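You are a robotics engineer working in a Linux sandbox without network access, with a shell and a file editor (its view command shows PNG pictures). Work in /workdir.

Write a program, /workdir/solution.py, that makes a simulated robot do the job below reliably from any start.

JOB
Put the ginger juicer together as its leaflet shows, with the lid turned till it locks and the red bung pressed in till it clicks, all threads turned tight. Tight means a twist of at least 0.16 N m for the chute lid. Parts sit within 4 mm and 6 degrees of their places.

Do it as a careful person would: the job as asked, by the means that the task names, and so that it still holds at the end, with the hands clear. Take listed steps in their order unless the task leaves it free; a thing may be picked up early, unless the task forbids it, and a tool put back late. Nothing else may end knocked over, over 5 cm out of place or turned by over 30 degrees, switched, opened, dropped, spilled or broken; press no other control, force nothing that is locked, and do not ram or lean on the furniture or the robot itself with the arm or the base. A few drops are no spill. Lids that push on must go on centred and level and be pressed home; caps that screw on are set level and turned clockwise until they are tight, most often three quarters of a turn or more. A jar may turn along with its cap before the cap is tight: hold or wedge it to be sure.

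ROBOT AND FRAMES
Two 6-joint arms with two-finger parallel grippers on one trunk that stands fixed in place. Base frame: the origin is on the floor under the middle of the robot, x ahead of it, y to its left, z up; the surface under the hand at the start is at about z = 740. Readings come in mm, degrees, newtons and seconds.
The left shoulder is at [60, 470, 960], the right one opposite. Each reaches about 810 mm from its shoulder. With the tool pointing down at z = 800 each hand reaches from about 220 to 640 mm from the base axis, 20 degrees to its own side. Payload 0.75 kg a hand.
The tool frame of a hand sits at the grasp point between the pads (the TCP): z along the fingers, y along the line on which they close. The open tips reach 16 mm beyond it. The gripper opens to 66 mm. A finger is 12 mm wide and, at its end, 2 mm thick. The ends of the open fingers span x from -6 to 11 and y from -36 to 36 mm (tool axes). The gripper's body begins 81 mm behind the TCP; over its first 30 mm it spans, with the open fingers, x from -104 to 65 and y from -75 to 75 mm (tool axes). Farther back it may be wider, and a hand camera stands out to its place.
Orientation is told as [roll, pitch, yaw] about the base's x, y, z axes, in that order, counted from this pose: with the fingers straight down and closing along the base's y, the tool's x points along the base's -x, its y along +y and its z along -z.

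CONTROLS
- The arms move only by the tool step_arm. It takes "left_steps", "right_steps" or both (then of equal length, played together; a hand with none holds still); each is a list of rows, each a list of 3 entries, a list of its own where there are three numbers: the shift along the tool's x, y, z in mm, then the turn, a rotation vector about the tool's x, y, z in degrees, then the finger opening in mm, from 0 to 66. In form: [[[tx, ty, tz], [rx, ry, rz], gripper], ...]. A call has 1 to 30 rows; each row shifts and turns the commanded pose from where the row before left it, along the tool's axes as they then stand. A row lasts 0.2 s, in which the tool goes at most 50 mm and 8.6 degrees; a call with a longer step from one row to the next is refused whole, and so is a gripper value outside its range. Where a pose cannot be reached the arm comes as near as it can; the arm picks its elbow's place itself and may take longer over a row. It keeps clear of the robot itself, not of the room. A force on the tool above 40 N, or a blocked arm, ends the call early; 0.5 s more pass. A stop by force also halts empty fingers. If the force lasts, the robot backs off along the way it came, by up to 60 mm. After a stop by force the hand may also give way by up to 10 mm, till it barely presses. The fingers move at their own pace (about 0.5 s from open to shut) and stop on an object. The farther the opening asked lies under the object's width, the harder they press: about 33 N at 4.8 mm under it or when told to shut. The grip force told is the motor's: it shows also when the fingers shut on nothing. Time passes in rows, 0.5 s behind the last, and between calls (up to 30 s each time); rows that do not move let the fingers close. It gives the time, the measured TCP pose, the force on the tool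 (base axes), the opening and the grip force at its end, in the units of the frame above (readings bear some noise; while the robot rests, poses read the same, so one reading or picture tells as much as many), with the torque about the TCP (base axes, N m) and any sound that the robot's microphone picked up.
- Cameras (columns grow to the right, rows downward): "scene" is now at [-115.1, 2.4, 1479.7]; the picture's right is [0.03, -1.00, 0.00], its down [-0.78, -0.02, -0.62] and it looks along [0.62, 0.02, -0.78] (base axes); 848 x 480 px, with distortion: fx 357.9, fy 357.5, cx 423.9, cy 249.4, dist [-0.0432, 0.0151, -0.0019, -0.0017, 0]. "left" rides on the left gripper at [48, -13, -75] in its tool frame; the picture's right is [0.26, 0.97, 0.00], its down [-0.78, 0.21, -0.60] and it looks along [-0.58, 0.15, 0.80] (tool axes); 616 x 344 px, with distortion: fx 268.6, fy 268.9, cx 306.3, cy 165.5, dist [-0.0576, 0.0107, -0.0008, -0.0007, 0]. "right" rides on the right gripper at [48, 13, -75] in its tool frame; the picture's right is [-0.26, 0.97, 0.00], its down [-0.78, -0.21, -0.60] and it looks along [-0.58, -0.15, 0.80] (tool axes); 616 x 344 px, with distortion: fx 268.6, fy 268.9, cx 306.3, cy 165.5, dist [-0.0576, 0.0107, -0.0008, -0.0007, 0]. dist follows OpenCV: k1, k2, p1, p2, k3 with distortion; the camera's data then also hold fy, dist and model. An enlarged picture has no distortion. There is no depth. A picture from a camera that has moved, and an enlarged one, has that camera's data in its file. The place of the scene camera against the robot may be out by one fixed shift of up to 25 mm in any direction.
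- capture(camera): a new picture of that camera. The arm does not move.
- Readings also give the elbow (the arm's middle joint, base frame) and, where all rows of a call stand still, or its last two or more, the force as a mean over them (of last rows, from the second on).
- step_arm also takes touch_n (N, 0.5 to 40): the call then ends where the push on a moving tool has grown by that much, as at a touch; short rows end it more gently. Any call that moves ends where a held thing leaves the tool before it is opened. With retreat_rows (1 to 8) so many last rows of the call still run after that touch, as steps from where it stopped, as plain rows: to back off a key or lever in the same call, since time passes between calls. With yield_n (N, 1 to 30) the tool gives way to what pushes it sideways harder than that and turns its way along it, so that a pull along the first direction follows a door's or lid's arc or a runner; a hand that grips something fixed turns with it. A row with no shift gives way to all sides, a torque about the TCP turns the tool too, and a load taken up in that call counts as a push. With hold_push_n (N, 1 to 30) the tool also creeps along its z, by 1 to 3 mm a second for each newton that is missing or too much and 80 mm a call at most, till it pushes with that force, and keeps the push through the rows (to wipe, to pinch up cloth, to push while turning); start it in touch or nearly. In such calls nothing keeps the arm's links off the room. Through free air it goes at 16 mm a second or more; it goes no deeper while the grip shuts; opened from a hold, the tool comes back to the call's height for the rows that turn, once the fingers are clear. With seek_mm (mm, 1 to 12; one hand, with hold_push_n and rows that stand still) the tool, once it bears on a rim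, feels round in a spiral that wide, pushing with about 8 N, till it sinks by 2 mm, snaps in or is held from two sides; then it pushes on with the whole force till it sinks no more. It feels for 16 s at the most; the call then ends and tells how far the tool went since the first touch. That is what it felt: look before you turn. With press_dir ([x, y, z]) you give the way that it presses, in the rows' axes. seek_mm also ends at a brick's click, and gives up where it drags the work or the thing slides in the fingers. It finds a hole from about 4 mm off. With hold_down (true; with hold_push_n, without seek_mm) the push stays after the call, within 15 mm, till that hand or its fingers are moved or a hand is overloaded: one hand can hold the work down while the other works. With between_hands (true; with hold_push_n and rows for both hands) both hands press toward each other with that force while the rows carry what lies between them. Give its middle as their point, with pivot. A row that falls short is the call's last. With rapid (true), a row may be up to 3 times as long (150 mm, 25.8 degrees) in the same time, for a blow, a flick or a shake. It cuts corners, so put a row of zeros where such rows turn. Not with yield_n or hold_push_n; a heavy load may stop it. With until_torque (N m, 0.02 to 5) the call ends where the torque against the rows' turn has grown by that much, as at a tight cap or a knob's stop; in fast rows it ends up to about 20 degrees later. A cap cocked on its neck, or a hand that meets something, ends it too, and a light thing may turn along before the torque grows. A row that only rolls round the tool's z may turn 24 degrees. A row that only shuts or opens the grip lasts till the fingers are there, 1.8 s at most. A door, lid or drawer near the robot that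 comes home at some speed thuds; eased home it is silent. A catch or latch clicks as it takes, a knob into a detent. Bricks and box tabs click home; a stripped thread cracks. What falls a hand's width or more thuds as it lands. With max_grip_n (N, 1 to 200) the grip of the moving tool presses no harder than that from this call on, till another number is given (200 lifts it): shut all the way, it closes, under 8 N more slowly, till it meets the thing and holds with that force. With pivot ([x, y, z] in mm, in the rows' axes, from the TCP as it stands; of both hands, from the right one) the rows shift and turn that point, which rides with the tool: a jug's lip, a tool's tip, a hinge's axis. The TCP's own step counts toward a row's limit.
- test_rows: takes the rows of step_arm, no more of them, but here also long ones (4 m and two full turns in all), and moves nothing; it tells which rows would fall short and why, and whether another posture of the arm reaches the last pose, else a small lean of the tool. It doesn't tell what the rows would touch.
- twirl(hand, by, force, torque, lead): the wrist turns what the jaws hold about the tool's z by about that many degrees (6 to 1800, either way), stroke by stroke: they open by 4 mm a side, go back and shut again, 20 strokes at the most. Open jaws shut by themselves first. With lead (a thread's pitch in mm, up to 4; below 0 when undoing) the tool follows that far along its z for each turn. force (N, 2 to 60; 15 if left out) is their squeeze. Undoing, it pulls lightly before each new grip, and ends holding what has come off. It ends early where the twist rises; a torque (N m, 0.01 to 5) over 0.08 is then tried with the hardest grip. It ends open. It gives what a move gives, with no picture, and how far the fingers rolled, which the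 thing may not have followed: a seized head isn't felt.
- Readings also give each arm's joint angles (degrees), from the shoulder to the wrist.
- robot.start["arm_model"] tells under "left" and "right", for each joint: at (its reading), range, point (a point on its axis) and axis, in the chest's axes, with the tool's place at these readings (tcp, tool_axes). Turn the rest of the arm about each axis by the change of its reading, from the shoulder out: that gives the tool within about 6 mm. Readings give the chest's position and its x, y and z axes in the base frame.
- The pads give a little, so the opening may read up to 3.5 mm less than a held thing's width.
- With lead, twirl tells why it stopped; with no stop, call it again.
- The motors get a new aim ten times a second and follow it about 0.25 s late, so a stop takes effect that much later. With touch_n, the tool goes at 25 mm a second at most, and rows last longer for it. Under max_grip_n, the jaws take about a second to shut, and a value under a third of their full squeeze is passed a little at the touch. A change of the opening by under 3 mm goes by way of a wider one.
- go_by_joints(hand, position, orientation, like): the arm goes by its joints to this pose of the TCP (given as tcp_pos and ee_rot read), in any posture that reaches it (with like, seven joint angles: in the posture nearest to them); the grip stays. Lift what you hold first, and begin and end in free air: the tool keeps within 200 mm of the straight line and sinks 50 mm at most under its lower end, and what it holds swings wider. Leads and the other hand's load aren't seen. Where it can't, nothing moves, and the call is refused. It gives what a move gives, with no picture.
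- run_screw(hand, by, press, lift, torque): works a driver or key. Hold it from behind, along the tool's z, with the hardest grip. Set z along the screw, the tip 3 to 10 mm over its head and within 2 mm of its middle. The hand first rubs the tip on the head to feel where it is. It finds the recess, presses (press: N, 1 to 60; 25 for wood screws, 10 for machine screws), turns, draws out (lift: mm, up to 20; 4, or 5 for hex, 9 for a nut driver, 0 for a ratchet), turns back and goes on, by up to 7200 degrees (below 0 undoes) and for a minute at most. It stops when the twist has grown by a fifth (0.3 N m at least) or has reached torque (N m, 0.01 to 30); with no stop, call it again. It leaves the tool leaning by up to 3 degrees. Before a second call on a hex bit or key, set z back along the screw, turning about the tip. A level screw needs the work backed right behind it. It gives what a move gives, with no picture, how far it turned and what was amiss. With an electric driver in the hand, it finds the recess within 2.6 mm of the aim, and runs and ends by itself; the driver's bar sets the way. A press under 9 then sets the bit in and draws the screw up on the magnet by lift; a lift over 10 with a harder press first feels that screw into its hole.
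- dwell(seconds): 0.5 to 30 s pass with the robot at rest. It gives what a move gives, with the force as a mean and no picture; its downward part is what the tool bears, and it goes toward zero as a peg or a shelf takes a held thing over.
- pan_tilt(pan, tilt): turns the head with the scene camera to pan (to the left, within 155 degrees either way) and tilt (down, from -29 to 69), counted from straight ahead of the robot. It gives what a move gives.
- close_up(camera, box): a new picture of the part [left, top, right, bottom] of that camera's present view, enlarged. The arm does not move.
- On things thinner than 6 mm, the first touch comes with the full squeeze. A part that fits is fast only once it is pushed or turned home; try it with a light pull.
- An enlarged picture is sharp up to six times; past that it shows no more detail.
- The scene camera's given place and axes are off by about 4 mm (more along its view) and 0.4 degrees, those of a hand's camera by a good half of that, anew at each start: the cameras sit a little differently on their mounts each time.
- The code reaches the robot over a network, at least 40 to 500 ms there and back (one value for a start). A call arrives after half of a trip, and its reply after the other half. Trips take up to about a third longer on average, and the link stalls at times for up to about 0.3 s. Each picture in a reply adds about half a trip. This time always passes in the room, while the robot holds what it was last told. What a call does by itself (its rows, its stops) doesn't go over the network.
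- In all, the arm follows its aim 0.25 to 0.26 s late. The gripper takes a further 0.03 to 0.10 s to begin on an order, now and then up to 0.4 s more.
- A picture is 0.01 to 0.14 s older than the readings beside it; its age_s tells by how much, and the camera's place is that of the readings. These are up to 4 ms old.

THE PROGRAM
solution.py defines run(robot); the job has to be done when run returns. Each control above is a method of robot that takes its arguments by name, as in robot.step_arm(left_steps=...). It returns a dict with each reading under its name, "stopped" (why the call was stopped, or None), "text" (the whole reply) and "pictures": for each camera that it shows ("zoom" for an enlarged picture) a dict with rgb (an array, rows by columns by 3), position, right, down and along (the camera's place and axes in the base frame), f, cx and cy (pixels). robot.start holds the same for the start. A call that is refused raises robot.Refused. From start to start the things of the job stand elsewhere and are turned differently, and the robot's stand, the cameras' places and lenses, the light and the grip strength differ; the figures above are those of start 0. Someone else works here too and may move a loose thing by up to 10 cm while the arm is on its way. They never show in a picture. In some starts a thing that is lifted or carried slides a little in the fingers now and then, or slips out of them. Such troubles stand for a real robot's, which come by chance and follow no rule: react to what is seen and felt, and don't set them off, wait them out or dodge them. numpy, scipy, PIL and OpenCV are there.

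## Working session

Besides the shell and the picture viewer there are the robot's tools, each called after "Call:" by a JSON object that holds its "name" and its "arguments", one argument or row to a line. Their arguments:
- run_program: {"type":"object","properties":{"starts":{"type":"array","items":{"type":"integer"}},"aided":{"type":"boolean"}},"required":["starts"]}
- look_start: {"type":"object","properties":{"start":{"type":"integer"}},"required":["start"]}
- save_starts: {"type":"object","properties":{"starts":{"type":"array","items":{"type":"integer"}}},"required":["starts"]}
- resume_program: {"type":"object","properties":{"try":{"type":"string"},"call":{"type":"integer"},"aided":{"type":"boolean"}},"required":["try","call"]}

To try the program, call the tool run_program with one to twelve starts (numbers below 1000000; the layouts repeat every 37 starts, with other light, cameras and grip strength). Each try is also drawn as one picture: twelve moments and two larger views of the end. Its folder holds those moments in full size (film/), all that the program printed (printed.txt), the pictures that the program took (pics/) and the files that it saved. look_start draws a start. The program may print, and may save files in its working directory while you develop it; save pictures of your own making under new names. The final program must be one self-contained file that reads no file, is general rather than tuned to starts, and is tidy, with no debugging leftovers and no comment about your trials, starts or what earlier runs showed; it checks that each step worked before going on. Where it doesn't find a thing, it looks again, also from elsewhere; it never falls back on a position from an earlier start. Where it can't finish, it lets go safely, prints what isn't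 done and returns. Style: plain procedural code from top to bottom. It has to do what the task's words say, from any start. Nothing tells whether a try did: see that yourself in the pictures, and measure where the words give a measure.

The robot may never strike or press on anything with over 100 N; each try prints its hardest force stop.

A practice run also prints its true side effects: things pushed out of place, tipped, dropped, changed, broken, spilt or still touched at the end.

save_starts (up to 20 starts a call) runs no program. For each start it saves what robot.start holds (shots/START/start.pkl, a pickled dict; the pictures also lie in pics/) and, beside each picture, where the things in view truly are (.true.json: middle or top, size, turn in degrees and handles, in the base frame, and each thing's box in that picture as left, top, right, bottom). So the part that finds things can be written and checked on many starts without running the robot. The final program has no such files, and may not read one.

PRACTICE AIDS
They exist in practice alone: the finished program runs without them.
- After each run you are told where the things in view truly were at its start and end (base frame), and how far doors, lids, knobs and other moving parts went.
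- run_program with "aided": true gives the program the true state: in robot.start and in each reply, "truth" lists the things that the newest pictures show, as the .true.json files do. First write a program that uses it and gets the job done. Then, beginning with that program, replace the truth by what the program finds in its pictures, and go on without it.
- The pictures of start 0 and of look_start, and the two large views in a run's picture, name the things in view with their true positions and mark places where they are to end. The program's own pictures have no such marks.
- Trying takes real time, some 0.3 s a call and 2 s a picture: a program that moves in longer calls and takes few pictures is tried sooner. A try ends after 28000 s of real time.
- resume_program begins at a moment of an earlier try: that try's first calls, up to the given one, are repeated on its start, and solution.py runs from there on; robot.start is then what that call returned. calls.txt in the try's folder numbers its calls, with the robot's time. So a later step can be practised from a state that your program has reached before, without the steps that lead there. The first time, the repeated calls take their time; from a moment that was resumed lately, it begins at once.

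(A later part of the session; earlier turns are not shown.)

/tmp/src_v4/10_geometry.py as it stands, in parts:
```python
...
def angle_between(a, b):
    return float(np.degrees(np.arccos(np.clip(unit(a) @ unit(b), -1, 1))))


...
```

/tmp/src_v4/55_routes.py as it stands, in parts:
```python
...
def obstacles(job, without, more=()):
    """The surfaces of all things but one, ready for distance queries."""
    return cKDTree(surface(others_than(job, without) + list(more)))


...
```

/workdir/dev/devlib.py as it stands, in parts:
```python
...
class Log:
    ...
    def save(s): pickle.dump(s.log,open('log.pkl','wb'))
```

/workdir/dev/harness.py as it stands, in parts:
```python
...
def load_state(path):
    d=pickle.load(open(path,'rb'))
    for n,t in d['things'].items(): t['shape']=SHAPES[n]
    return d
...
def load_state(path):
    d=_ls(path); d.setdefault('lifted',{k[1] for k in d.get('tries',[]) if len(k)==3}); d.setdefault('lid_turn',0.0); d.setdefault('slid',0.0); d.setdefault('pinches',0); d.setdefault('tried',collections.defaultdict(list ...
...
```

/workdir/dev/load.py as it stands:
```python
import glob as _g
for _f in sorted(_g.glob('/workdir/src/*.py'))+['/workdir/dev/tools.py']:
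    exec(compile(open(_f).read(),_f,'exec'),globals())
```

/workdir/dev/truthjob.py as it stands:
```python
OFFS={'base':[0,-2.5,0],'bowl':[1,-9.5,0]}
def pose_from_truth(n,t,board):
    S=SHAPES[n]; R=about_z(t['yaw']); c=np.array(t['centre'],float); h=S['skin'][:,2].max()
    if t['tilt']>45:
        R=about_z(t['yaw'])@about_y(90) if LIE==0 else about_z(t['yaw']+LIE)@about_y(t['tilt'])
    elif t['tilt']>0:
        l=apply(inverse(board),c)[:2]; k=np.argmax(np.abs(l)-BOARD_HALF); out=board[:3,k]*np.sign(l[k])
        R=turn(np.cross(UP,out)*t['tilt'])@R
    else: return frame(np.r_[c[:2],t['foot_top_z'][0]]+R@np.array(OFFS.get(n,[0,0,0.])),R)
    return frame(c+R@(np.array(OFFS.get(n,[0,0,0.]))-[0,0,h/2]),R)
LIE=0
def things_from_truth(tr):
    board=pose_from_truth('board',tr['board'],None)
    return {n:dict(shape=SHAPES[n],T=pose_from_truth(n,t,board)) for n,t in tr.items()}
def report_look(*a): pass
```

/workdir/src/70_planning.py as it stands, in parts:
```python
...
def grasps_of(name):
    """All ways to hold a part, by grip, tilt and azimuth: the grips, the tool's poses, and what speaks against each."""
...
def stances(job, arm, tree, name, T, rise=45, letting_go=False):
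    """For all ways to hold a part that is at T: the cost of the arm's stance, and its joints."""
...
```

```bash
cd /workdir; cat src/40_arm.py src/50_motion.py src/55_routes.py; cp dev/driver.py solution.py
```

```text
# ---------------------------------------------------------------- the arms

HANDS = ('left', 'right')
TOOL_DOWN = np.diag([-1.0, 1.0, -1.0])
SHOULDER = {'left': np.array([60.0, 470.0, 960.0]), 'right': np.array([60.0, -470.0, 960.0])}
UPPER_ARM, FOREARM, HAND_LENGTH, CRANK = 305.9, 300.0, 199.8, 11.31
JOINT_LOW = np.array([-150.0, -95.0, 24.0, -165.0, 12.0, -169.0])
JOINT_HIGH = np.array([150.0, 69.0, 165.0, 165.0, 122.0, 169.0])


def about_y(degrees):
    c, s = np.cos(np.radians(degrees)), np.sin(np.radians(degrees))
    return np.array([[c, 0, s], [0, 1, 0], [-s, 0, c]])


def about_z(degrees):
    c, s = np.cos(np.radians(degrees)), np.sin(np.radians(degrees))
    return np.array([[c, -s, 0], [s, c, 0], [0, 0, 1]])


def links(hand, q):
    """Frames of the upper arm, the forearm, the wrist and the tool; z runs along each."""
    upper = frame(SHOULDER[hand], about_z(q[0]) @ about_y(q[1] + CRANK))
    fore = frame(upper[:3, 3] + UPPER_ARM * upper[:3, 2], about_z(q[0]) @ about_y(q[1] + q[2]) @ about_z(q[3]))
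    wrist = frame(fore[:3, 3] + FOREARM * fore[:3, 2], fore[:3, :3] @ about_y(q[4]))
    return upper, fore, wrist, frame(wrist[:3, 3] + HAND_LENGTH * wrist[:3, 2], wrist[:3, :3] @ about_z(q[5]))


def tool_at(hand, q):
    return links(hand, q)[3]


def joints_for(hand, T, slack=0.0):
    """Joint angles that put the tool at T, well inside their ranges and away from a straight wrist; or None."""
    x, y, z = T[:3, 3] - HAND_LENGTH * T[:3, 2] - SHOULDER[hand]
    bend = (x * x + y * y + z * z - UPPER_ARM ** 2 - FOREARM ** 2) / (2 * UPPER_ARM * FOREARM)
    if abs(bend) >= 1:
        return None
    bend = np.arccos(bend)
    lean = np.arctan2(np.hypot(x, y), z) - np.arctan2(FOREARM * np.sin(bend), UPPER_ARM + FOREARM * np.cos(bend))
    azimuth = np.degrees(np.arctan2(y, x))
    W = (about_z(azimuth) @ about_y(np.degrees(lean + bend))).T @ T[:3, :3]
    q = np.r_[azimuth, np.degrees(lean) - CRANK, np.degrees(bend) + CRANK,
              np.degrees([np.arctan2(W[1, 2], W[0, 2]), np.arccos(np.clip(W[2, 2], -1, 1)), np.arctan2(W[2, 1], -W[2, 0])])]
    return q if (q > JOINT_LOW - slack).all() and (q < JOINT_HIGH + slack).all() else None


def jacobian(hand, q):
    """How the tool shifts (mm) and turns (degrees) for a degree of each joint."""
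    upper, fore, wrist, tool = links(hand, q)
    axes = np.array([UP, upper[:3, 1], upper[:3, 1], fore[:3, 2], wrist[:3, 1], tool[:3, 2]])
    centres = np.array([upper[:3, 3], upper[:3, 3], fore[:3, 3], wrist[:3, 3], wrist[:3, 3], tool[:3, 3]])
    return np.vstack([np.radians(np.cross(axes, tool[:3, 3] - centres)).T, axes.T])


def read_pose(reply, hand):
    R = Rotation.from_euler('xyz', reply[hand + '_ee_rot'], degrees=True).as_matrix()
    return frame(reply[hand + '_tcp_pos'], R @ TOOL_DOWN)



# ---------------------------------------------------------------- where a hand truly is

SAG = np.array([0.0, 0.15, 0.15, 0.4, 0.4, 0.0])
STICTION = np.array([0.11, 0.05, 0.08, 0.17, 0.19, 0.17])
LOAD_STICTION = np.array([0.0, 0.1, 0.1, 0.0, 0.0, 0.0])
ROOM_PIVOT = np.array([450.0, 0.0, 800.0])
OFFSET, FLEX, TOOL, ROOM, LOCAL = slice(0, 6), slice(6, 12), slice(12, 18), slice(18, 24), slice(24, 30)
ERROR_PRIOR = np.r_[0.8, 0.8, 1.0, 1.5, 1.5, 1.5, 0, 0.08, 0.08, 0.5, 0.5, 0, 3, 3, 3, 1.2, 1.2, 1.2,
                    11, 11, 3, 0.4, 0.4, 0.6, 0.9, 0.9, 0.9, 0.3, 0.3, 0.3]


def weight_torques(hand, q):
    """What the arm's own weight puts on each joint (N m)."""
    upper, fore, wrist, tool = links(hand, q)
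    at_wrist = 7.8 * (tool[:3, 3] - 10 * tool[:3, 0] - 110 * tool[:3, 2] - wrist[:3, 3])
    at_elbow = at_wrist + (7.8 * FOREARM + 7.4 * 170) * fore[:3, 2]
    at_shoulder = at_elbow + (15.2 * UPPER_ARM + 7.8 * 200) * upper[:3, 2]
    pairs = ((upper[:3, 1], at_shoulder), (upper[:3, 1], at_elbow), (fore[:3, 2], at_wrist), (wrist[:3, 1], at_wrist))
    return np.array([0.0] + [axis[1] * moment[0] - axis[0] * moment[1] for axis, moment in pairs] + [0.0]) / 1000


def new_arm(reply, hand):
    q = joints_for(hand, read_pose(reply, hand), 200)
    return dict(hand=hand, q=q, aim=q - SAG * weight_torques(hand, q), trim=np.zeros(6), opening=WIDEST,
                width=reply[hand + '_width'], error=np.zeros(30), doubt=np.diag(ERROR_PRIOR ** 2), oriented=False,
                held=None, sure=False, grasp=None, grip=None, exit=None)


def true_pose(arm, q=None):
    """Where the fingers are in the room when the joints read q."""
    q, e = arm['q'] if q is None else q, arm['error']
    T = tool_at(arm['hand'], q + e[OFFSET] + e[FLEX] * weight_torques(arm['hand'], q)) @ twist(e[TOOL], np.zeros(3))
    T = twist(e[ROOM], ROOM_PIVOT) @ T
    return twist(e[LOCAL], T[:3, 3]) @ T


def joints_to(arm, T, slack=0.0):
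    """The joint readings at which the fingers truly are at T, or None."""
    e = arm['error']
    T = inverse(twist(e[ROOM], ROOM_PIVOT)) @ twist(-e[LOCAL], T[:3, 3]) @ T @ inverse(twist(e[TOOL], np.zeros(3)))
    q = joints_for(arm['hand'], T, 30)
    if q is None:
        return None
    q = q - e[OFFSET] - e[FLEX] * weight_torques(arm['hand'], q)
    return q if (q > JOINT_LOW - slack).all() and (q < JOINT_HIGH + slack).all() else None


def error_effects(arm):
    """How the true pose shifts and turns with each entry of the arm's error."""
    J, T = jacobian(arm['hand'], arm['q']), tool_at(arm['hand'], arm['q'])
    room = np.eye(6)
    room[:3, 3:] = np.radians(np.cross(np.eye(3), T[:3, 3] - ROOM_PIVOT)).T
    return np.hstack([J, J * weight_torques(arm['hand'], arm['q']), np.kron(np.eye(2), T[:3, :3]), room, np.eye(6)])


def learn_error(arm, shift, remaining):
    """Take in that a picture put the hand off by this shift, with this uncertainty left."""
    H = error_effects(arm)
    before = H @ arm['doubt'] @ H.T
    gain = arm['doubt'] @ H.T @ np.linalg.inv(before)
    arm['error'] = arm['error'] + gain @ shift
    arm['doubt'] = arm['doubt'] - gain @ (before - remaining) @ gain.T


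def take_readings(arm, T):
    """Note a new reading of the tool. The local part of the error fades as the arm moves on."""
    q = joints_for(arm['hand'], T, 200)
    if q is None:
        return
    kept = np.ones(30)
    kept[LOCAL] = 0.985 * np.exp(-np.linalg.norm(q - arm['q']) / 40)
    arm['q'], arm['error'], arm['trim'] = q, arm['error'] * kept, arm['trim'] * kept[LOCAL]
    arm['doubt'] = arm['doubt'] * np.outer(kept, kept) + np.diag((1 - kept ** 2) * ERROR_PRIOR ** 2)


# ---------------------------------------------------------------- moving an arm

class Trouble(Exception):
    """A step did not go as planned."""


def note_reply(job, arm, reply, aim):
    job['sounds'] += [line for line in reply['text'].splitlines() if line.startswith('heard')]
    if 'out of reach' in reply['text']:
        reply['stopped'] = reply['stopped'] or 'out of reach'
    take_readings(arm, read_pose(reply, arm['hand']))
    arm['width'], arm['joints'] = reply[arm['hand'] + '_width'], list(reply[arm['hand'] + '_joint angles'])
    arm['aim'] = aim_for(arm, arm['q'], 0) if reply['stopped'] else aim
    if arm['held']:
        job['things'][arm['held']]['T'] = true_pose(arm) @ inverse(arm['grasp'])


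def aim_for(arm, q, way):
    """What to ask of the joints so that they come to rest at q, each arriving from the side given by way."""
    load = weight_torques(arm['hand'], q)
    return q - SAG * load + (STICTION + LOAD_STICTION * np.abs(load)) * way + arm['trim']


def send(job, arm, aims, **options):
    """Drive the joints' aim through these points, one row each."""
    hand = arm['hand']
    poses = [tool_at(hand, arm['aim'])]
    for goal in (tool_at(hand, q) for q in aims):
        start, step = poses[-1], inverse(poses[-1]) @ goal
        count = 1 + int(max(np.linalg.norm(step[:3, 3]) / 48, np.linalg.norm(turn_of(step[:3, :3])) / 8.3))
        poses += [between(start, goal, (k + 1) / count) for k in range(count)]
    steps = [inverse(a) @ b for a, b in zip(poses, poses[1:])]
    rows = [[step[:3, 3].tolist(), turn_of(step[:3, :3]).tolist(), float(arm['opening'])] for step in steps]
    for first in range(0, len(rows), 30):
        reply = job['robot'].step_arm(**{hand + '_steps': rows[first:first + 30]}, **options)
        note_reply(job, arm, reply, aims[-1])
        if reply['stopped']:
            break
    return reply


def drive(job, arm, path, **options):
    """Move through these joint readings."""
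    aims, behind, way = [], arm['q'], np.zeros(6)
    for q in path:
        ahead = np.abs(q - behind) > 0.1
        way, behind = np.where(ahead, np.sign(q - behind), way), np.where(ahead, q, behind)
        aims.append(aim_for(arm, q, way))
    return send(job, arm, aims, **options)


def nudge(job, arm, T, free=True):
    """A short and exact move to T. In free air, what it misses by is trimmed off the moves that follow."""
    q = joints_to(arm, T, 5)
    if q is None or np.abs(q - arm['q']).max() > 25:
        raise Trouble('a pose is out of reach')
    way = np.sign(q - arm['q']) * np.clip(np.abs(q - arm['q']) / 0.12, 0, 1)
    aim = aim_for(arm, q, way)
    asked = tool_at(arm['hand'], aim)
    try:
        reply = job['robot'].go_by_joints(
            hand=arm['hand'], position=asked[:3, 3].tolist(), like=arm['joints'],
            orientation=Rotation.from_matrix(asked[:3, :3] @ TOOL_DOWN).as_euler('xyz', degrees=True).tolist())
        note_reply(job, arm, reply, aim)
    except job['robot'].Refused as e:  # dev
        say('REFUSED', e)  # dev
        reply = send(job, arm, [aim])  # dev
    except job['robot'].Refused:
        reply = send(job, arm, [aim])
    if free and not reply['stopped']:
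        arm['trim'] = np.clip(arm['trim'] + 0.35 * (q - arm['q']), -0.8, 0.8)
    return reply


def glide(job, arm, T, pace=8.0, **options):
    """Move the fingers along a straight line to T, by about so many mm a row."""
    start = true_pose(arm)
    length = max(np.linalg.norm(T[:3, 3] - start[:3, 3]), 4 * np.linalg.norm(turn_of(T[:3, :3] @ start[:3, :3].T)))
    count = int(length / pace) + 1
    path = [joints_to(arm, between(start, T, (k + 1) / count), 5) for k in range(count)]
    if any(q is None for q in path) or np.abs(np.diff([arm['q']] + path, axis=0)).max() > 25:
        raise Trouble('a straight move is out of reach')
    return drive(job, arm, path, **options)


def miss(arm, T, point):
    """By how much a point that rides with the tool misses where it would be with the tool at T."""
    return apply(true_pose(arm), point) - apply(T, point)


def settle(job, arm, T, point=PAD, within=0.9, weights=(1, 1, 0.5)):
    """Go to T and correct till the point is there, as far as the sticky joints let it."""
    if np.linalg.norm(miss(arm, T, point)) > 12:
        glide(job, arm, T)
    for attempt in range(8):
        if np.linalg.norm(miss(arm, T, point) * weights) < within * (1 + 0.1 * attempt):
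            break
        nudge(job, arm, T)
        say('  nudge', miss(arm, T, point), arm['trim'])  # dev


def set_fingers(job, arm, opening, **options):
    arm['opening'] = float(np.clip(opening, 0, WIDEST))
    return send(job, arm, [arm['aim']], **options)


def raised(T, by, direction=UP):
    return frame(T[:3, 3] + by * direction, T[:3, :3])


# ---------------------------------------------------------------- keeping clear

def ground_under(job, points):
    inside = np.abs(apply(inverse(job['things']['board']['T']), points)[..., :2]) < BOARD_HALF + 2
    return np.where(points[..., 0] < DECK_X, DECK_Z, np.where(inside.all(-1), BOARD_Z, TABLE_Z))


def finger_bodies(T, width, shapes):
    return [dict(shape=shapes[side], T=T @ frame([0, side * width / 2, 0])) for side in (-1, 1)]


def arm_bodies(arm):
    """The fingers, the palm, the forearm and the upper arm, where they are now."""
    T = true_pose(arm)
    upper, fore, _, _ = links(arm['hand'], arm['q'])
    off = T @ inverse(tool_at(arm['hand'], arm['q']))
    return finger_bodies(T, arm['width'], FINGER_SCREENS) + [
        dict(shape=PALM, T=T), dict(shape=LIMB, T=off @ fore), dict(shape=LIMB, T=off @ upper)]


def surface(bodies):
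    return np.vstack([apply(body['T'], body['shape']['skin'][:, :3]) for body in bodies])


def others_than(job, name):
    return [thing for other, thing in job['things'].items() if other not in (name, 'board')]


def obstacles(job, without, more=()):
    """The surfaces of all things but one, ready for distance queries."""
    return cKDTree(surface(others_than(job, without) + list(more)))


def other_arm(job, arm):
    return job['arms'][HANDS[arm['hand'] == 'left']]


def clearance(job, tree, points, far=45.0):
    points = points[points[:, 2] < tree.maxes[2] + far]
    if not len(points):
        return far
    nearest = tree.query(points, distance_upper_bound=far)[0].min()
    return float(min(far, nearest, (points[:, 2] - ground_under(job, points)).min()))


@functools.lru_cache(64)
def hand_points(width):
    """Surface points in the tool's frame: of the finger ends, and of the rest of the hand."""
    return (surface(finger_bodies(np.eye(4), width, FINGER_ENDS)),
            surface(finger_bodies(np.eye(4), width, FINGER_ROOTS) + [dict(shape=PALM, T=np.eye(4))]))


def forearm_points(hand, q):
    return apply(links(hand, q)[1], LIMB['skin'][:, :3])


def lifted_to(arm, q, height):
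    """The same hand pose at a greater height, drawn back towards the shoulder as far as that needs."""
    T = true_pose(arm, q)
    if height <= T[2, 3]:
        return q
    back = unit((SHOULDER[arm['hand']] - T[:3, 3]) * [1, 1, 0])
    for retreat in np.arange(0, 160, 15):
        high = joints_to(arm, raised(raised(T, height - T[2, 3]), retreat, back), 4)
        if high is not None and np.abs(high - q).max() < 90 and high[2] > min(q[2] - 1, 33):
            return high
    return q


def rows_through(hand, corners, pace=30.0):
    """Joint readings, one for each row, along straight stretches in joint space; slower at the corners."""
    path = []
    for a, b in zip(corners, corners[1:]):
        if np.abs(b - a).max() < 0.01:
            continue
        poses = [tool_at(hand, a + (b - a) * s) for s in np.linspace(0, 1, 13)]
        longest = max(max(np.linalg.norm(B[:3, 3] - A[:3, 3]) / pace, np.linalg.norm(turn_of(B[:3, :3] @ A[:3, :3].T)) / 6.5)
                      for A, B in zip(poses, poses[1:]))
        weights = np.r_[0.4, np.ones(int(12 * longest)), 0.6, 0.3]
        path += [a + (b - a) * s for s in np.cumsum(weights) / weights.sum()]
    return path or [corners[-1]]


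def route(job, arm, goal):
    """Corners of a way to the goal that keeps clear, and by how much it falls short of the clearance wanted."""
    tree = obstacles(job, arm['held'], arm_bodies(other_arm(job, arm)))
    points = np.vstack(hand_points(max(arm['opening'], arm['width'])))
    if arm['held']:
        points = np.vstack([points, apply(inverse(arm['grasp']), SHAPES[arm['held']]['skin'][::3, :3])])

    def room_at(q):
        return clearance(job, tree, np.vstack([apply(true_pose(arm, q), points), forearm_points(arm['hand'], q)]))

    ends = [(true_pose(arm, q)[:3, 3], max(room_at(q), 1.0)) for q in (arm['q'], goal)]
    ways = []
    for height in (0, 850, 890, 930, 970, 1010, 1060, 1120, 1180):
        corners = [arm['q'], lifted_to(arm, arm['q'], height), lifted_to(arm, goal, height), goal]
        shortfall = 0.0
        for q in rows_through(arm['hand'], corners, 20.0):
            place = true_pose(arm, q)[:3, 3]
            wanted = min(32.0, *[0.7 * room + 0.2 * np.linalg.norm(place - end) for end, room in ends])
            shortfall = max(shortfall, 1 - room_at(q) / wanted)
            if ways and shortfall >= min(way[1] for way in ways):
                break
        ways.append((corners, shortfall))
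        if shortfall <= 0:
            break
    return min(ways, key=lambda way: way[1])


def travel(job, arm, goal):
    """Go through free air to these joint readings."""
    if goal is None:
        raise Trouble('a pose is out of reach')
    corners, shortfall = route(job, arm, goal)
    if shortfall > 0.6:
        raise Trouble('there is no clear way')
    reply = drive(job, arm, rows_through(arm['hand'], corners))
    if reply['stopped']:
        raise Trouble('a move was stopped: %s' % reply['stopped'])


def rest_for(arm):
    """Joints that keep the arm out of the head camera's view and out of the other arm's way."""
    rest = joints_for(arm['hand'], frame([215, np.sign(SHOULDER[arm['hand']][1]) * 520, 1120], TOOL_DOWN))
    rest[5] = np.clip(arm['q'][5], -150, 150)
    return rest


def park(job, arm):
    if np.abs(rest_for(arm) - arm['q']).max() > 4:
        travel(job, arm, rest_for(arm))
```

```bash
cd /workdir; for s in 151 153 149; do echo "=== $s"; grep -n -E "TROUBLE|GIVEN|SURVEY|PLAN" runs/046_start$s/said.txt | cut -c1-170 | grep -n -B6 -A3 -m3 "no hand can take" ; done
```

```text
=== 151
6-41:[67] PLAN pulp cup left (0, 58, 56.8, 1) tilt 37 cost 1.2 
7-48:[77] TROUBLE there is no clear way ['taken']
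8-52:[87] SURVEY missing [] fix [  3.96 -15.55] 
9-67:[103] PLAN sieve right (0, 20.5, 58.2, 1) tilt 30 cost 0.6 
10-74:[116] TROUBLE INJECTED DROP of sieve at [435. -68. 923.] []
11-79:[127] SURVEY missing [] fix [  3.96 -15.55] sieve:e3
12:82:[130] TROUBLE no hand can take the sieve to its place ['taken']
13-85:[140] SURVEY missing [] fix [  3.96 -15.55] 
14:88:[143] TROUBLE no hand can take the sieve to its place ['taken']
15-91:[153] SURVEY missing [] fix [  3.96 -15.55] 
16:94:[156] TROUBLE no hand can take the sieve to its place ['taken']
17-97:[166] SURVEY missing [] fix [  3.96 -15.55] 
18-100:[169] TROUBLE no hand can take the sieve to its place ['taken']
19-103:[179] SURVEY missing [] fix [  3.96 -15.55] sieve:e3
=== 153
2-8:[13] PLAN juice cup right (0, 58, 56.8, 1) tilt 22 cost 2.2 relay [369.  -3. 752.] 1.0
3-26:[34] PLAN juice cup left (0, 58, 56.8, 1) tilt 22 cost 0.2 
4-45:[61] PLAN pulp cup right (0, 58, 56.8, 1) tilt 57 cost 3.2 
5-66:[89] PLAN sieve left (0, 20.5, 58.2, 1) tilt 22 cost 0.5 
6-74:[105] TROUBLE INJECTED DROP of sieve at [591. 217. 929.] []
7-79:[114] SURVEY missing [] fix [-13.68 -11.07] auger:e4
8:81:[114] TROUBLE no hand can take the sieve to its place ['2.91 times; it has an f, cx and cy of its own']
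9-84:[120] SURVEY missing [] fix [-13.68 -11.07] auger:e4
10:87:[122] TROUBLE no hand can take the sieve to its place ['taken']
11-90:[129] SURVEY missing [] fix [-13.68 -11.07] auger:e4
12:93:[131] TROUBLE no hand can take the sieve to its place ['taken']
13-96:[138] SURVEY missing [] fix [-13.68 -11.07] auger:e4
14-99:[140] TROUBLE no hand can take the sieve to its place ['taken']
15-102:[147] SURVEY missing [] fix [-13.68 -11.07] auger:e4
=== 149
7-49:[77] TROUBLE INJECTED DROP of pulp cup at [ 399. -213. 1010.] []
8-54:[86] SURVEY missing [] fix [12.42 -1.1 ] 
9-56:[86] PLAN pulp cup right (0, 58, 56.8, 1) tilt 57 cost 4.9 
10-78:[114] PLAN sieve left (0, 20.5, 58.2, 1) tilt 22 cost 1.0 
11-84:[129] TROUBLE INJECTED DROP of sieve at [507.  26. 931.] []
12-89:[138] SURVEY missing [] fix [12.42 -1.1 ] sieve:e118
13:91:[138] TROUBLE no hand can take the sieve to its place ['2.91 times; it has an f, cx and cy of its own']
14-94:[144] SURVEY missing [] fix [12.42 -1.1 ] sieve:e118
15-98:[148] SURVEY missing ['sieve'] fix [12.42 -1.1 ] 
16-100:[152] SURVEY missing ['sieve'] fix [12.42 -1.1 ] 
17-102:[155] SURVEY missing ['sieve'] fix [12.42 -1.1 ] 
18-104:[157] SURVEY missing ['sieve'] fix [12.42 -1.1 ] 
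19-106:[161] SURVEY missing ['sieve'] fix [12.42 -1.1 ] 
20-108:[165] SURVEY missing ['sieve'] fix [12.42 -1.1 ] 
21-109:[165] TROUBLE the sieve is nowhere to be seen ['taken']
22-112:[173] SURVEY missing [] fix [12.42 -1.1 ] sieve:e118
23:114:[173] TROUBLE no hand can take the sieve to its place ['2.91 times; it has an f, cx and cy of its own']
24-117:[179] SURVEY missing [] fix [12.42 -1.1 ] sieve:e118
25-121:[183] SURVEY missing ['sieve'] fix [12.42 -1.1 ] 
26-123:[188] SURVEY missing ['sieve'] fix [12.42 -1.1 ] 
27-125:[191] SURVEY missing ['sieve'] fix [12.42 -1.1 ] 
28-127:[193] SURVEY missing ['sieve'] fix [12.42 -1.1 ] 
29-129:[197] SURVEY missing ['sieve'] fix [12.42 -1.1 ] 
30-131:[201] SURVEY missing ['sieve'] fix [12.42 -1.1 ] 
31-132:[201] TROUBLE the sieve is nowhere to be seen ['taken']
32-135:[209] SURVEY missing [] fix [12.42 -1.1 ] sieve:e118
33:137:[209] TROUBLE no hand can take the sieve to its place ['2.91 times; it has an f, cx and cy of its own']
34-140:[215] SURVEY missing [] fix [12.42 -1.1 ] sieve:e118
35-144:[219] SURVEY missing ['sieve'] fix [12.42 -1.1 ] 
36-146:[224] SURVEY missing ['sieve'] fix [12.42 -1.1 ] 
```

```bash
cd /workdir; cat > /tmp/t1.py <<'EOF'
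exec(open('/workdir/dev/harness.py').read())
import glob
for run,call in (('046_start151',140),('046_start153',120),('046_start149',138),('046_start159',None)):
    fs=sorted(glob.glob(f'/workdir/runs/{run}/state*.pkl'))
    if call is None:
        print(fs); continue
    j=load_state(f'/workdir/runs/{run}/state{call:03d}.pkl')
    T=j['things']['sieve']['T']
    print(run,T[:3,3].round(1),angle_between(T[:3,2],UP), j['things']['base']['T'][:3,3].round())
    tree=obstacles(j,'sieve')
    for arm in j['arms'].values():
        c,_=stances(j,arm,tree,'sieve',T)
        print(arm['hand'],(c+grasps_of('sieve')[2]).min((1,2)))
EOF
export OMP_NUM_THREADS=1 OPENBLAS_NUM_THREADS=1; mkdir -p /tmp/w; cd /tmp/w; python /tmp/t1.py; cd /workdir; grep -E "TROUBLE|PLAN|SURVEY" runs/046_start159/said.txt | cut -c1-170 | grep -A8 -m1 "DROP of bung"; python - <<'EOF'
from PIL import Image
a=[Image.open(f'/workdir/runs/046_start{s}/survey{c:03d}.jpg') for s,c in ((151,140),(153,120),(149,138))]
print([i.size for i in a])
W=max(i.size[0] for i in a); H=sum(i.size[1] for i in a)
m=Image.new('RGB',(W,H)); y=0
for i in a: m.paste(i,(0,y)); y+=i.size[1]
m.thumbnail((1500,2000)); m.save('/tmp/m.png')
EOF
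```

```text
046_start151 [377.7 -63.  776.9] 175.4044427794616 [583.  92. 752.]
left [ inf  inf  inf 0.13]
right [inf inf inf 0.1]
046_start153 [550.5 264.1 779.9] 172.05727327724665 [632. 146. 752.]
left [ inf  inf  inf 0.23]
right [inf inf inf inf]
046_start149 [595.   18.7 752. ] 9.620403883108855e-05 [528. -69. 752.]
left [inf inf inf inf]
right [inf inf inf inf]
['/workdir/runs/046_start159/state008.pkl', '/workdir/runs/046_start159/state010.pkl', '/workdir/runs/046_start159/state014.pkl', '/workdir/runs/046_start159/state042.pkl', '/workdir/runs/046_start159/state069.pkl', '/workdir/runs/046_start159/state099.pkl', '/workdir/runs/046_start159/state111.pkl', '/workdir/runs/046_start159/state132.pkl', '/workdir/runs/046_start159/state158.pkl', '/workdir/runs/046_start159/state190.pkl', '/workdir/runs/046_start159/state218.pkl', '/workdir/runs/046_start159/state244.pkl', '/workdir/runs/046_start159/state255.pkl', '/workdir/runs/046_start159/state267.pkl', '/workdir/runs/046_start159/state310.pkl', '/workdir/runs/046_start159/state326.pkl', '/workdir/runs/046_start159/state335.pkl', '/workdir/runs/046_start159/state345.pkl', '/workdir/runs/046_start159/state355.pkl', '/workdir/runs/046_start159/state365.pkl', '/workdir/runs/046_start159/state375.pkl', '/workdir/runs/046_start159/state384.pkl', '/workdir/runs/046_start159/state393.pkl', '/workdir/runs/046_start159/state402.pkl', '/workdir/runs/046_start159/state411.pkl', '/workdir/runs/046_start159/state420.pkl', '/workdir/runs/046_start159/state429.pkl', '/workdir/runs/046_start159/state438.pkl', '/workdir/runs/046_start159/state447.pkl', '/workdir/runs/046_start159/state469.pkl', '/workdir/runs/046_start159/state498.pkl', '/workdir/runs/046_start159/state519.pkl', '/workdir/runs/046_start159/state545.pkl', '/workdir/runs/046_start159/state548.pkl',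 '/workdir/runs/046_start159/state579.pkl', '/workdir/runs/046_start159/state603.pkl', '/workdir/runs/046_start159/state626.pkl', '/workdir/runs/046_start159/state652.pkl', '/workdir/runs/046_start159/state678.pkl', '/workdir/runs/046_start159/state707.pkl', '/workdir/runs/046_start159/state730.pkl', '/workdir/runs/046_start159/state760.pkl']
[234] TROUBLE INJECTED DROP of bung at [505. -66. 951.] []
[244] SURVEY missing [] fix [14.93  8.71] cage:e4 auger:e4 bung:e11
[244] PLAN bung right (0, 17, 20.8, 1) tilt 44 cost 2.9 
[247] TROUBLE the bung is not where it was ['taken']
[255] SURVEY missing [] fix [14.93  8.71] cage:e4 auger:e4 bung:e11
[255] PLAN bung right (0, 17, 20.8, 1) tilt 44 cost 4.1 
[258] TROUBLE the bung is not where it was ['taken']
[267] SURVEY missing [] fix [14.93  8.71] cage:e4 auger:e4 bung:e11
[271] SURVEY missing [] fix [14.93  8.71] cage:e4 auger:e4
[(1828, 650), (1804, 642), (1818, 644)]
```

View /tmp/m.png

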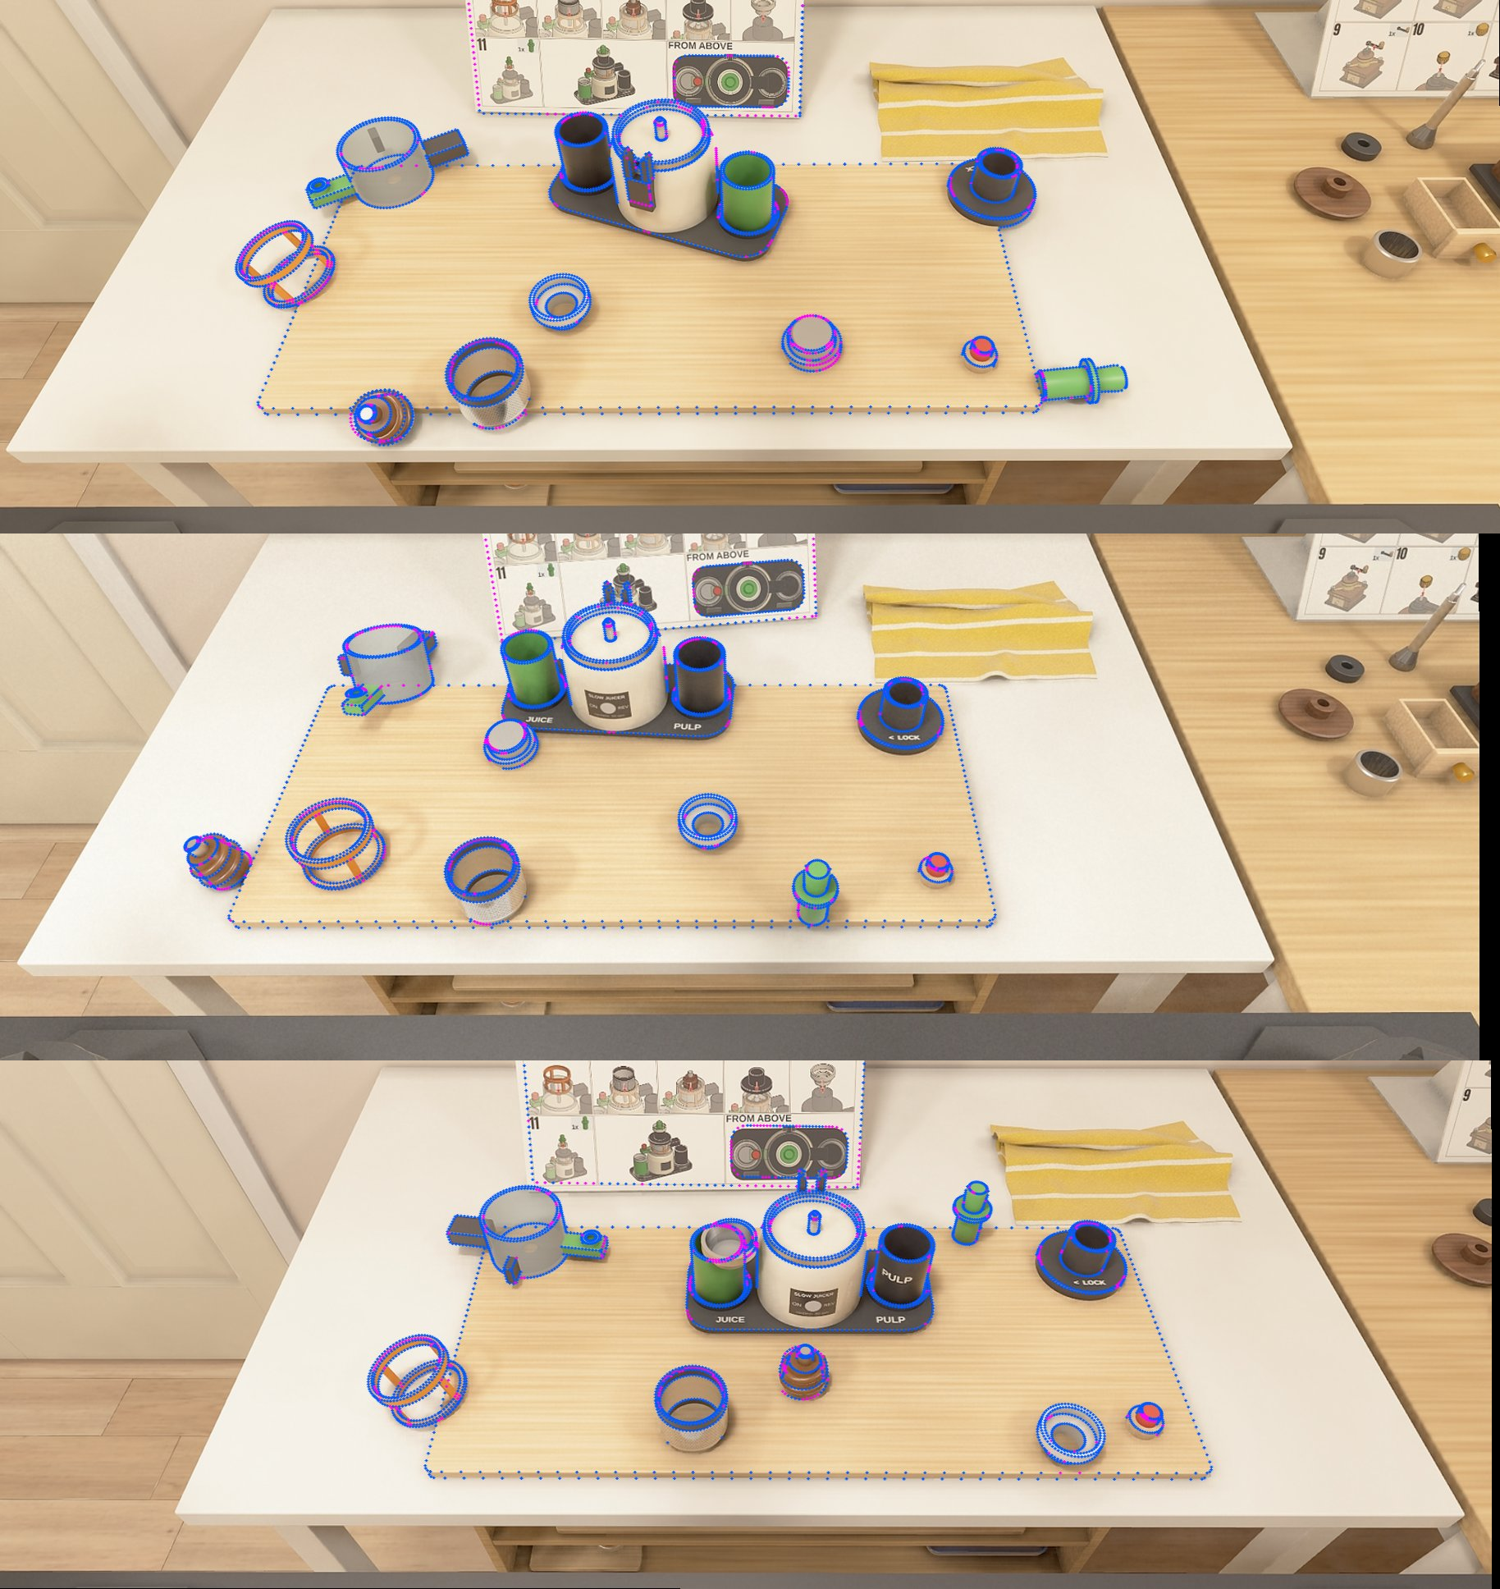

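```bash
cd /workdir; grep -E "TROUBLE|PLAN|SURVEY|PINCH|pinch|seated|refit|hold|held" runs/046_start149/said.txt | cut -c1-230 | grep -A32 -m1 "PLAN bung"; echo; grep -E "TROUBLE|PLAN|SURVEY|refit|look" runs/046_start159/said.txt | cut -c1-230 | grep -A60 -m1 "DROP of bung" | cut -c1-260 | head -50
```

```text
[541] PLAN bung right (0, 17, 20.8, 1) tilt 44 cost 2.9 
[543] look r board=1.00/19 bung=0.86/79 hoppe=0.83/56 holde=0.87/51 all=0.87/205 shift [-0.7  0.2 -0.  -0.4  0.1 -0.1]  bung: e [-0.5  0.1  0.1] tilt 0.0/0 foot 758.0
[545] look r bung=0.82/79 holde=0.79/51 all=0.84/153 shift [ 0.2 -0.3  0.5 -0.1  0.1  0. ]  bung: e [-0.5  0.   0.1] tilt 0.0/0 foot 758.0
[549] look r bung=0.85/72 hoppe=0.98/32 holde=0.89/30 all=0.83/76 shift [ 0.9  1.2 -1.2  0.1 -0.2  0.6]  bung: e [ 0.4  0.8 -1.2] tilt 0.9/0 foot 788.0
[552] TROUBLE INJECTED DROP of bung at [ 452. -333.  972.] []
[555] hold 0.0 (0.24999999999999997, 24)
[561] SURVEY missing [] fix [12.42 -1.1 ] sieve:e27 bung:e12
[561] PLAN bung right (0, 17, 20.8, 1) tilt 44 cost 2.7 
[563] refit bung [(-18, 0.31, array([ 418.7, -348.2,  759.3]), 13.9), (11, 0.68, array([ 419. , -356.6,  750.2]), 4.7), (0, 0.51, array([ 418.1, -357.2,  751.6]), 7.2), (-28, 0.13, array([ 406.4, -348.9,  765.9]), 3.9), (-17, 0.28
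[566] look r hoppe=0.90/99 holde=0.45/29 bung=0.72/94 all=0.76/228 shift [-1.1  0.2 -0.3  0.1 -0.2 -0. ]  bung: e [ 0.  -0.9 -1.8] tilt 7.3/180 foot 752.0
[571] look r hoppe=0.85/133 holde=0.41/18 bung=0.77/70 all=0.77/156 shift [-0.3  0.4 -0.5  0.1  0.   0.1]  bung: e [ 0.  -0.5 -3.2] tilt 11.3/177 foot 782.0
[589] refit bung [(17, 0.68, array([527.9,   9.1, 884.2]), 0.8), (12, 0.65, array([526.9,   8.7, 882.5]), 4.8)]
[589] seated? bung [-0.21 -0.68  0.71] 0.8069385676228888
[589] PINCH right (100, 5, -1) 2.4510072732522725
[603] pinch 42.8 [] bowl:[550.0, -68.0, 884.0] y-91 t2 [851.0, 918.0] bung:[540.0, 8.0, 898.0] y169 t178 [886.0, 909.0]
[607] refit bung [(-7, 0.46, array([522.8,   6.8, 883.9]), 1.1), (14, 0.61, array([525. ,   7.2, 878.1]), 2.2)]
[607] refit bung [(17, 0.62, array([525.4,   7.3, 878.2]), 3.4), (-6, 0.45, array([522.6,   6.8, 883.9]), 1.7), (16, 0.61, array([524.7,   7.2, 882.7]), 16.3), (20, 0.65, array([525.7,   8. , 879.1]), 10.2), (-17, 0.41, array([527
[607] seated? bung [-0.01  0.38 -4.9 ] 10.17044948239044
[607] PLAN bung left (0, 17, 20.8, 1) tilt 30 cost 0.3 
[612] refit bung [(24, 0.76, array([525.8,   7.9, 884.4]), 12.5)]
[613] seated? bung [0.13 0.53 0.41] 12.512733310853935
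[623] held [0.57, 0.49, 0.64, 0.53, 0.62, 0.64, 0.56, 0.67, 0.52, 0.54, 0.42, 0.46, 0.56, 0.48, 0.41, 0.42]
[630] held [0.7, 0.59, 0.67, 0.48, 0.53, 0.43, 0.49, 0.57, 0.46, 0.44, 0.51, 0.51, 0.48, 0.22, 0.31, 0.3]
[638] held [0.58, 0.52, 0.46, 0.5, 0.27, 0.54, 0.51, 0.5, 0.48, 0.53, 0.51, 0.57, 0.56, 0.46, 0.6, 0.49]
[640] hold 19.8 (0.457940343248192, 100)
[640] TROUBLE the bung has shifted in the hand ['5.98 times; it has an f, cx and cy of its own']
[648] SURVEY missing [] fix [12.42 -1.1 ] bung:e13
[654] held [0.54, 0.47, 0.42, 0.43, 0.49, 0.34, 0.41, 0.39, 0.41, 0.46, 0.53, 0.41, 0.43, 0.36, 0.4, 0.38]
[662] held [0.48, 0.44, 0.36, 0.43, 0.36, 0.38, 0.4, 0.46, 0.46, 0.26, 0.4, 0.46, 0.36, 0.47, 0.46, 0.46]
[664] hold 19.8 (0.42080351553881945, 151)
[664] TROUBLE the bung has shifted in the hand ['5.98 times; it has an f, cx and cy of its own']
[672] SURVEY missing [] fix [12.42 -1.1 ] bung:e15
[678] held [0.52, 0.48, 0.36, 0.43, 0.41, 0.37, 0.35, 0.43, 0.44, 0.39, 0.39, 0.31, 0.36, 0.4, 0.38, 0.35]

[234] TROUBLE INJECTED DROP of bung at [505. -66. 951.] []
[236] look r board=0.98/86 base=0.77/512 pulp =0.62/79 strai=0.59/46 juice=0.96/79 pushe=0.93/122 cage=0.73/181 auger=0.75/188 sieve=0.85/141 bowl=0.87/336 all=0.81/1770 shift [ 0.3  0.3  0.2 -0.1  0.  -0. ]  bung: e [ 37.1   4.4 
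[244] SURVEY missing [] fix [14.93  8.71] cage:e4 auger:e4 bung:e11
[244] PLAN bung right (0, 17, 20.8, 1) tilt 44 cost 2.9 
[247] look r base=0.91/48 juice=0.94/28 hoppe=0.87/226 bung=0.30/95 all=0.73/401 shift [-0.6 -0.6  0.4  0.2 -0.2 -0.1]  bung: e [-5.6 -3.   6.1] tilt 0.0/90 foot 749.0
[247] refit bung [(-5, 0.45, array([490. , -55.5, 751.9]), 5.8), (0, 0.5, array([488.7, -55.1, 745.3]), 6.2), (-1, 0.49, array([488.1, -55.2, 748.1]), 7.7), (-18, 0.27, array([472.2, -49.9, 759.8]), 14.3), (-18, 0.26, array([473.3
[247] TROUBLE the bung is not where it was ['taken']
[255] SURVEY missing [] fix [14.93  8.71] cage:e4 auger:e4 bung:e11
[255] PLAN bung right (0, 17, 20.8, 1) tilt 44 cost 4.1 
[258] look r base=0.77/128 bung=0.51/95 all=0.67/231 shift [ 0.6  0.3 -0.8 -0.   0.2  0. ]  bung: e [-5.3 -2.5  6.1] tilt 0.0/90 foot 749.0
[258] refit bung [(4, 0.54, array([488.7, -59.7, 757.4]), 6.1), (-3, 0.46, array([495. , -54.7, 750.5]), 14.9), (-2, 0.47, array([493.4, -58.8, 757.2]), 10.5), (-5, 0.43, array([470.4, -52.5, 769.8]), 7.3), (-6, 0.43, array([471.4
[258] TROUBLE the bung is not where it was ['taken']
[267] SURVEY missing [] fix [14.93  8.71] cage:e4 auger:e4 bung:e11
[270] look l board=1.00/19 base=0.78/335 pulp =0.47/120 juice=0.94/54 sieve=0.94/101 hoppe=0.85/215 bowl=0.92/168 bung=0.42/98 all=0.77/1111 shift [ 0.2 -0.1 -0.2  0.  -0.1  0. ]  bung: e [-9.6  1.4  6.1] tilt 0.0/90 foot 749.0
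[271] look l board=1.00/19 base=0.80/334 pulp =0.57/120 juice=0.85/55 sieve=0.95/101 hoppe=0.83/215 bowl=0.92/169 all=0.82/1014 shift [-0. -0.  0.  0. -0.  0.] 
[271] SURVEY missing [] fix [14.93  8.71] cage:e4 auger:e4
[271] PLAN bung right (0, 17, 20.8, 1) tilt 50 cost 2.4 
[274] look r base=0.93/73 juice=0.94/33 bung=0.54/97 all=0.76/213 shift [-0.5  0.1  0.2 -0.  -0.  -0.1]  bung: e [ 0.2 -2.8  2.1] tilt 36.5/90 foot 749.0
[274] refit bung [(5, 0.55, array([500.1, -58.5, 755.3]), 31.8), (3, 0.54, array([501.1, -60.1, 744.1]), 18.5), (3, 0.54, array([500.8, -58.7, 753.8]), 32.4), (2, 0.52, array([498.2, -62. , 758.2]), 33.6), (-1, 0.48, array([495. ,
[276] look r base=0.84/68 juice=0.73/21 bung=0.49/97 all=0.64/186 shift [-0.2  0.3 -0.3 -0.2 -0.1 -0.2]  bung: e [ 0.1 -2.9  2. ] tilt 36.4/90 foot 749.0
[280] look r base=0.79/82 juice=0.95/44 sieve=0.92/71 bung=0.64/41 all=0.87/197 shift [ 0.3  0.1  0.4  0.   0.1 -0. ]  bung: e [ 11.5 -15.4 -11.4] tilt 44.9/113 foot 782.0
[283] look r base=0.81/604 pulp =0.37/62 juice=0.92/94 pushe=0.93/39 sieve=0.92/177 bowl=0.88/75 bung=0.49/83 all=0.82/1052 shift [-0.1  0.1 -0.1 -0.   0.  -0. ]  bung: e [  8.9 -13.9 -10.1] tilt 44.4/113 foot 783.0
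[284] look r base=0.87/85 juice=0.94/41 sieve=0.92/76 bung=0.65/41 all=0.91/202 shift [ 0.  -0.1 -0.1 -0.   0.  -0. ]  bung: e [ 10.3 -15.6  -9.2] tilt 48.3/113 foot 784.0
[287] look r board=0.96/66 base=0.75/874 pulp =0.53/197 strai=0.74/194 juice=0.98/71 auger=0.72/187 sieve=0.92/135 bowl=0.79/584 bung=0.47/115 all=0.76/2308 shift [ 0.  -0.2 -0.1  0.1  0.   0. ]  bung: e [ -9.4  -9.2 -20.6] tilt 2
[290] look r board=0.95/68 base=0.71/755 pulp =0.50/168 strai=0.74/186 juice=0.98/68 auger=0.66/187 sieve=0.93/135 bowl=0.80/569 bung=0.54/125 all=0.75/2136 shift [ 0.1 -0.1 -0.  -0.  -0.  -0. ]  bung: e [ -9.3 -13.3 -26. ] tilt 8
[292] look r board=0.95/69 base=0.72/867 pulp =0.53/197 strai=0.74/186 juice=0.97/71 auger=0.67/187 sieve=0.96/135 bowl=0.82/570 bung=0.61/80 all=0.75/2282 shift [0. 0. 0. 0. 0. 0.]  bung: e [ -8.3 -18.8 -18.4] tilt 12.3/80 foot 9
[295] look r board=0.86/69 base=0.74/806 pulp =0.50/173 juice=0.96/71 sieve=0.96/135 bowl=0.79/508 bung=0.64/89 all=0.76/1762 shift [ 0.1 -0.1 -0.1  0.   0.  -0. ]  bung: e [-12.9 -23.1 -20.8] tilt 5.3/68 foot 906.0
[298] look r board=0.86/69 base=0.72/738 pulp =0.55/129 juice=0.92/71 sieve=0.93/135 bowl=0.79/512 bung=0.60/77 all=0.76/1654 shift [-0.  -0.2 -0.2  0.1  0.1 -0. ]  bung: e [-12.5 -24.5 -19.5] tilt 6.3/68 foot 906.0
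[300] look r board=0.83/69 base=0.73/805 pulp =0.52/172 juice=0.96/70 sieve=0.95/135 bowl=0.79/516 bung=0.56/67 all=0.76/1767 shift [-0.  0. -0. -0. -0. -0.]  bung: e [-12.1 -26.4 -17.4] tilt 8.9/68 foot 906.0
[305] look r board=1.00/25 base=0.84/125 bowl=0.71/102 bung=0.80/27 all=0.80/252 shift [ 0.   0.   0.3 -0.1 -0.1 -0.1]  bung: e [-19.9 -26.1 -19.6] tilt 4.7/61 foot 896.0
[310] look r board=0.88/33 base=0.74/979 pulp =0.46/137 juice=0.96/70 sieve=0.97/135 bowl=0.81/481 bung=0.42/171 all=0.74/2006 shift [ 0.1 -0.1 -0.   0.   0.   0.1]  bung: e [-101.1  -84.7  144.1] tilt 0.1/90 foot 736.0
[310] refit bung [(-8, 0.46, array([595.3, -12.2, 882.9]), 3.9), (-2, 0.48, array([596.7, -15.9, 880.5]), 4.7)]
[310] refit bung [(-2, 0.49, array([596.7, -15. , 880.5]), 5.7), (-2, 0.49, array([597.2, -10. , 883.7]), 16.3), (-7, 0.45, array([594.4, -10.9, 884.4]), 15.4), (-9, 0.44, array([596.4, -13.8, 884.6]), 15.4), (3, 0.52, array([596.
[310] PLAN bung right (0, 17, 20.8, 1) tilt 50 cost 3.2 
[312] look r board=0.90/19 base=0.77/491 pulp =0.60/53 strai=0.82/107 juice=1.00/64 auger=0.70/17 sieve=0.96/136 bowl=0.73/263 bung=0.47/96 all=0.77/1246 shift [ 0.1  0.  -0.1  0.2 -0.1  0.2]  bung: e [-102.3  -85.5  140.9] tilt 1
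[312] refit bung [(14, 0.65, array([599.7, -15. , 875.3]), 14.6), (0, 0.5, array([601. , -17.2, 867.8]), 10.7), (15, 0.7, array([599.7, -14.5, 873.9]), 12.7), (1, 0.51, array([591.5, -12.3, 888.8]), 7.2), (11, 0.65, array([576. , 
[313] look r board=0.90/19 base=0.79/493 pulp =0.52/53 strai=0.82/107 juice=1.00/64 auger=0.65/17 sieve=0.95/136 bowl=0.70/261 bung=0.70/95 all=0.78/1245 shift [ 0.   0.  -0.1  0.  -0.   0. ]  bung: e [-99.8 -87.  133.8] tilt 12.5
[315] look r base=0.74/503 pulp =0.59/41 juice=0.94/63 sieve=0.89/136 bowl=0.79/190 bung=0.76/96 all=0.78/1035 shift [ 0.1  0.1  0.1 -0.1 -0.1  0.1]  bung: e [-99.7 -87.5 133.6] tilt 13.1/90 foot 736.0
[318] TROUBLE the bung is not between the fingers []
[326] SURVEY missing ['bung'] fix [14.93  8.71] cage:e4 auger:e4
[328] look l board=0.97/89 base=0.76/456 lid=0.69/343 pulp =0.71/165 juice=1.00/21 pushe=0.97/148 sieve=0.87/103 holde=0.78/83 bowl=0.78/267 all=0.78/1675 shift [ 0.3  0.2  0.   0.  -0.  -0. ] 
[328] SURVEY missing [] fix [14.93  8.71] cage:e4 auger:e4 bung:e6
[328] TROUBLE no hand can take the bung to its place ['taken']
[335] SURVEY missing [] fix [14.93  8.71] cage:e4 auger:e4 bung:e6
[337] look l board=0.98/89 base=0.76/457 lid=0.67/343 pulp =0.70/167 juice=0.86/21 pushe=0.97/148 sieve=0.88/104 holde=0.83/83 bowl=0.79/263 bung=0.65/98 all=0.77/1773 shift [ 0.2 -0.   0.2  0.  -0.1 -0. ]  bung: e [-1.8  0.6  6.1
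[338] look l board=0.98/89 base=0.74/457 lid=0.68/343 pulp =0.67/167 juice=1.00/21 pushe=0.95/148 sieve=0.84/104 holde=0.82/83 bowl=0.77/263 all=0.77/1675 shift [ 0. -0.  0. -0. -0.  0.] 
[338] SURVEY missing [] fix [14.93  8.71] cage:e4 auger:e4 bung:e6
[338] TROUBLE no hand can take the bung to its place ['taken']
[345] SURVEY missing [] fix [14.93  8.71] cage:e4 auger:e4 bung:e6
[347] look l board=0.98/90 base=0.78/461 lid=0.70/343 pulp =0.68/167 juice=0.86/21 pushe=0.96/146 sieve=0.87/103 holde=0.87/83 bowl=0.76/256 bung=0.67/98 all=0.78/1768 shift [ 0.  -0.1  0.1 -0.  -0.  -0. ]  bung: e [-1.6  0.4  6.1
```

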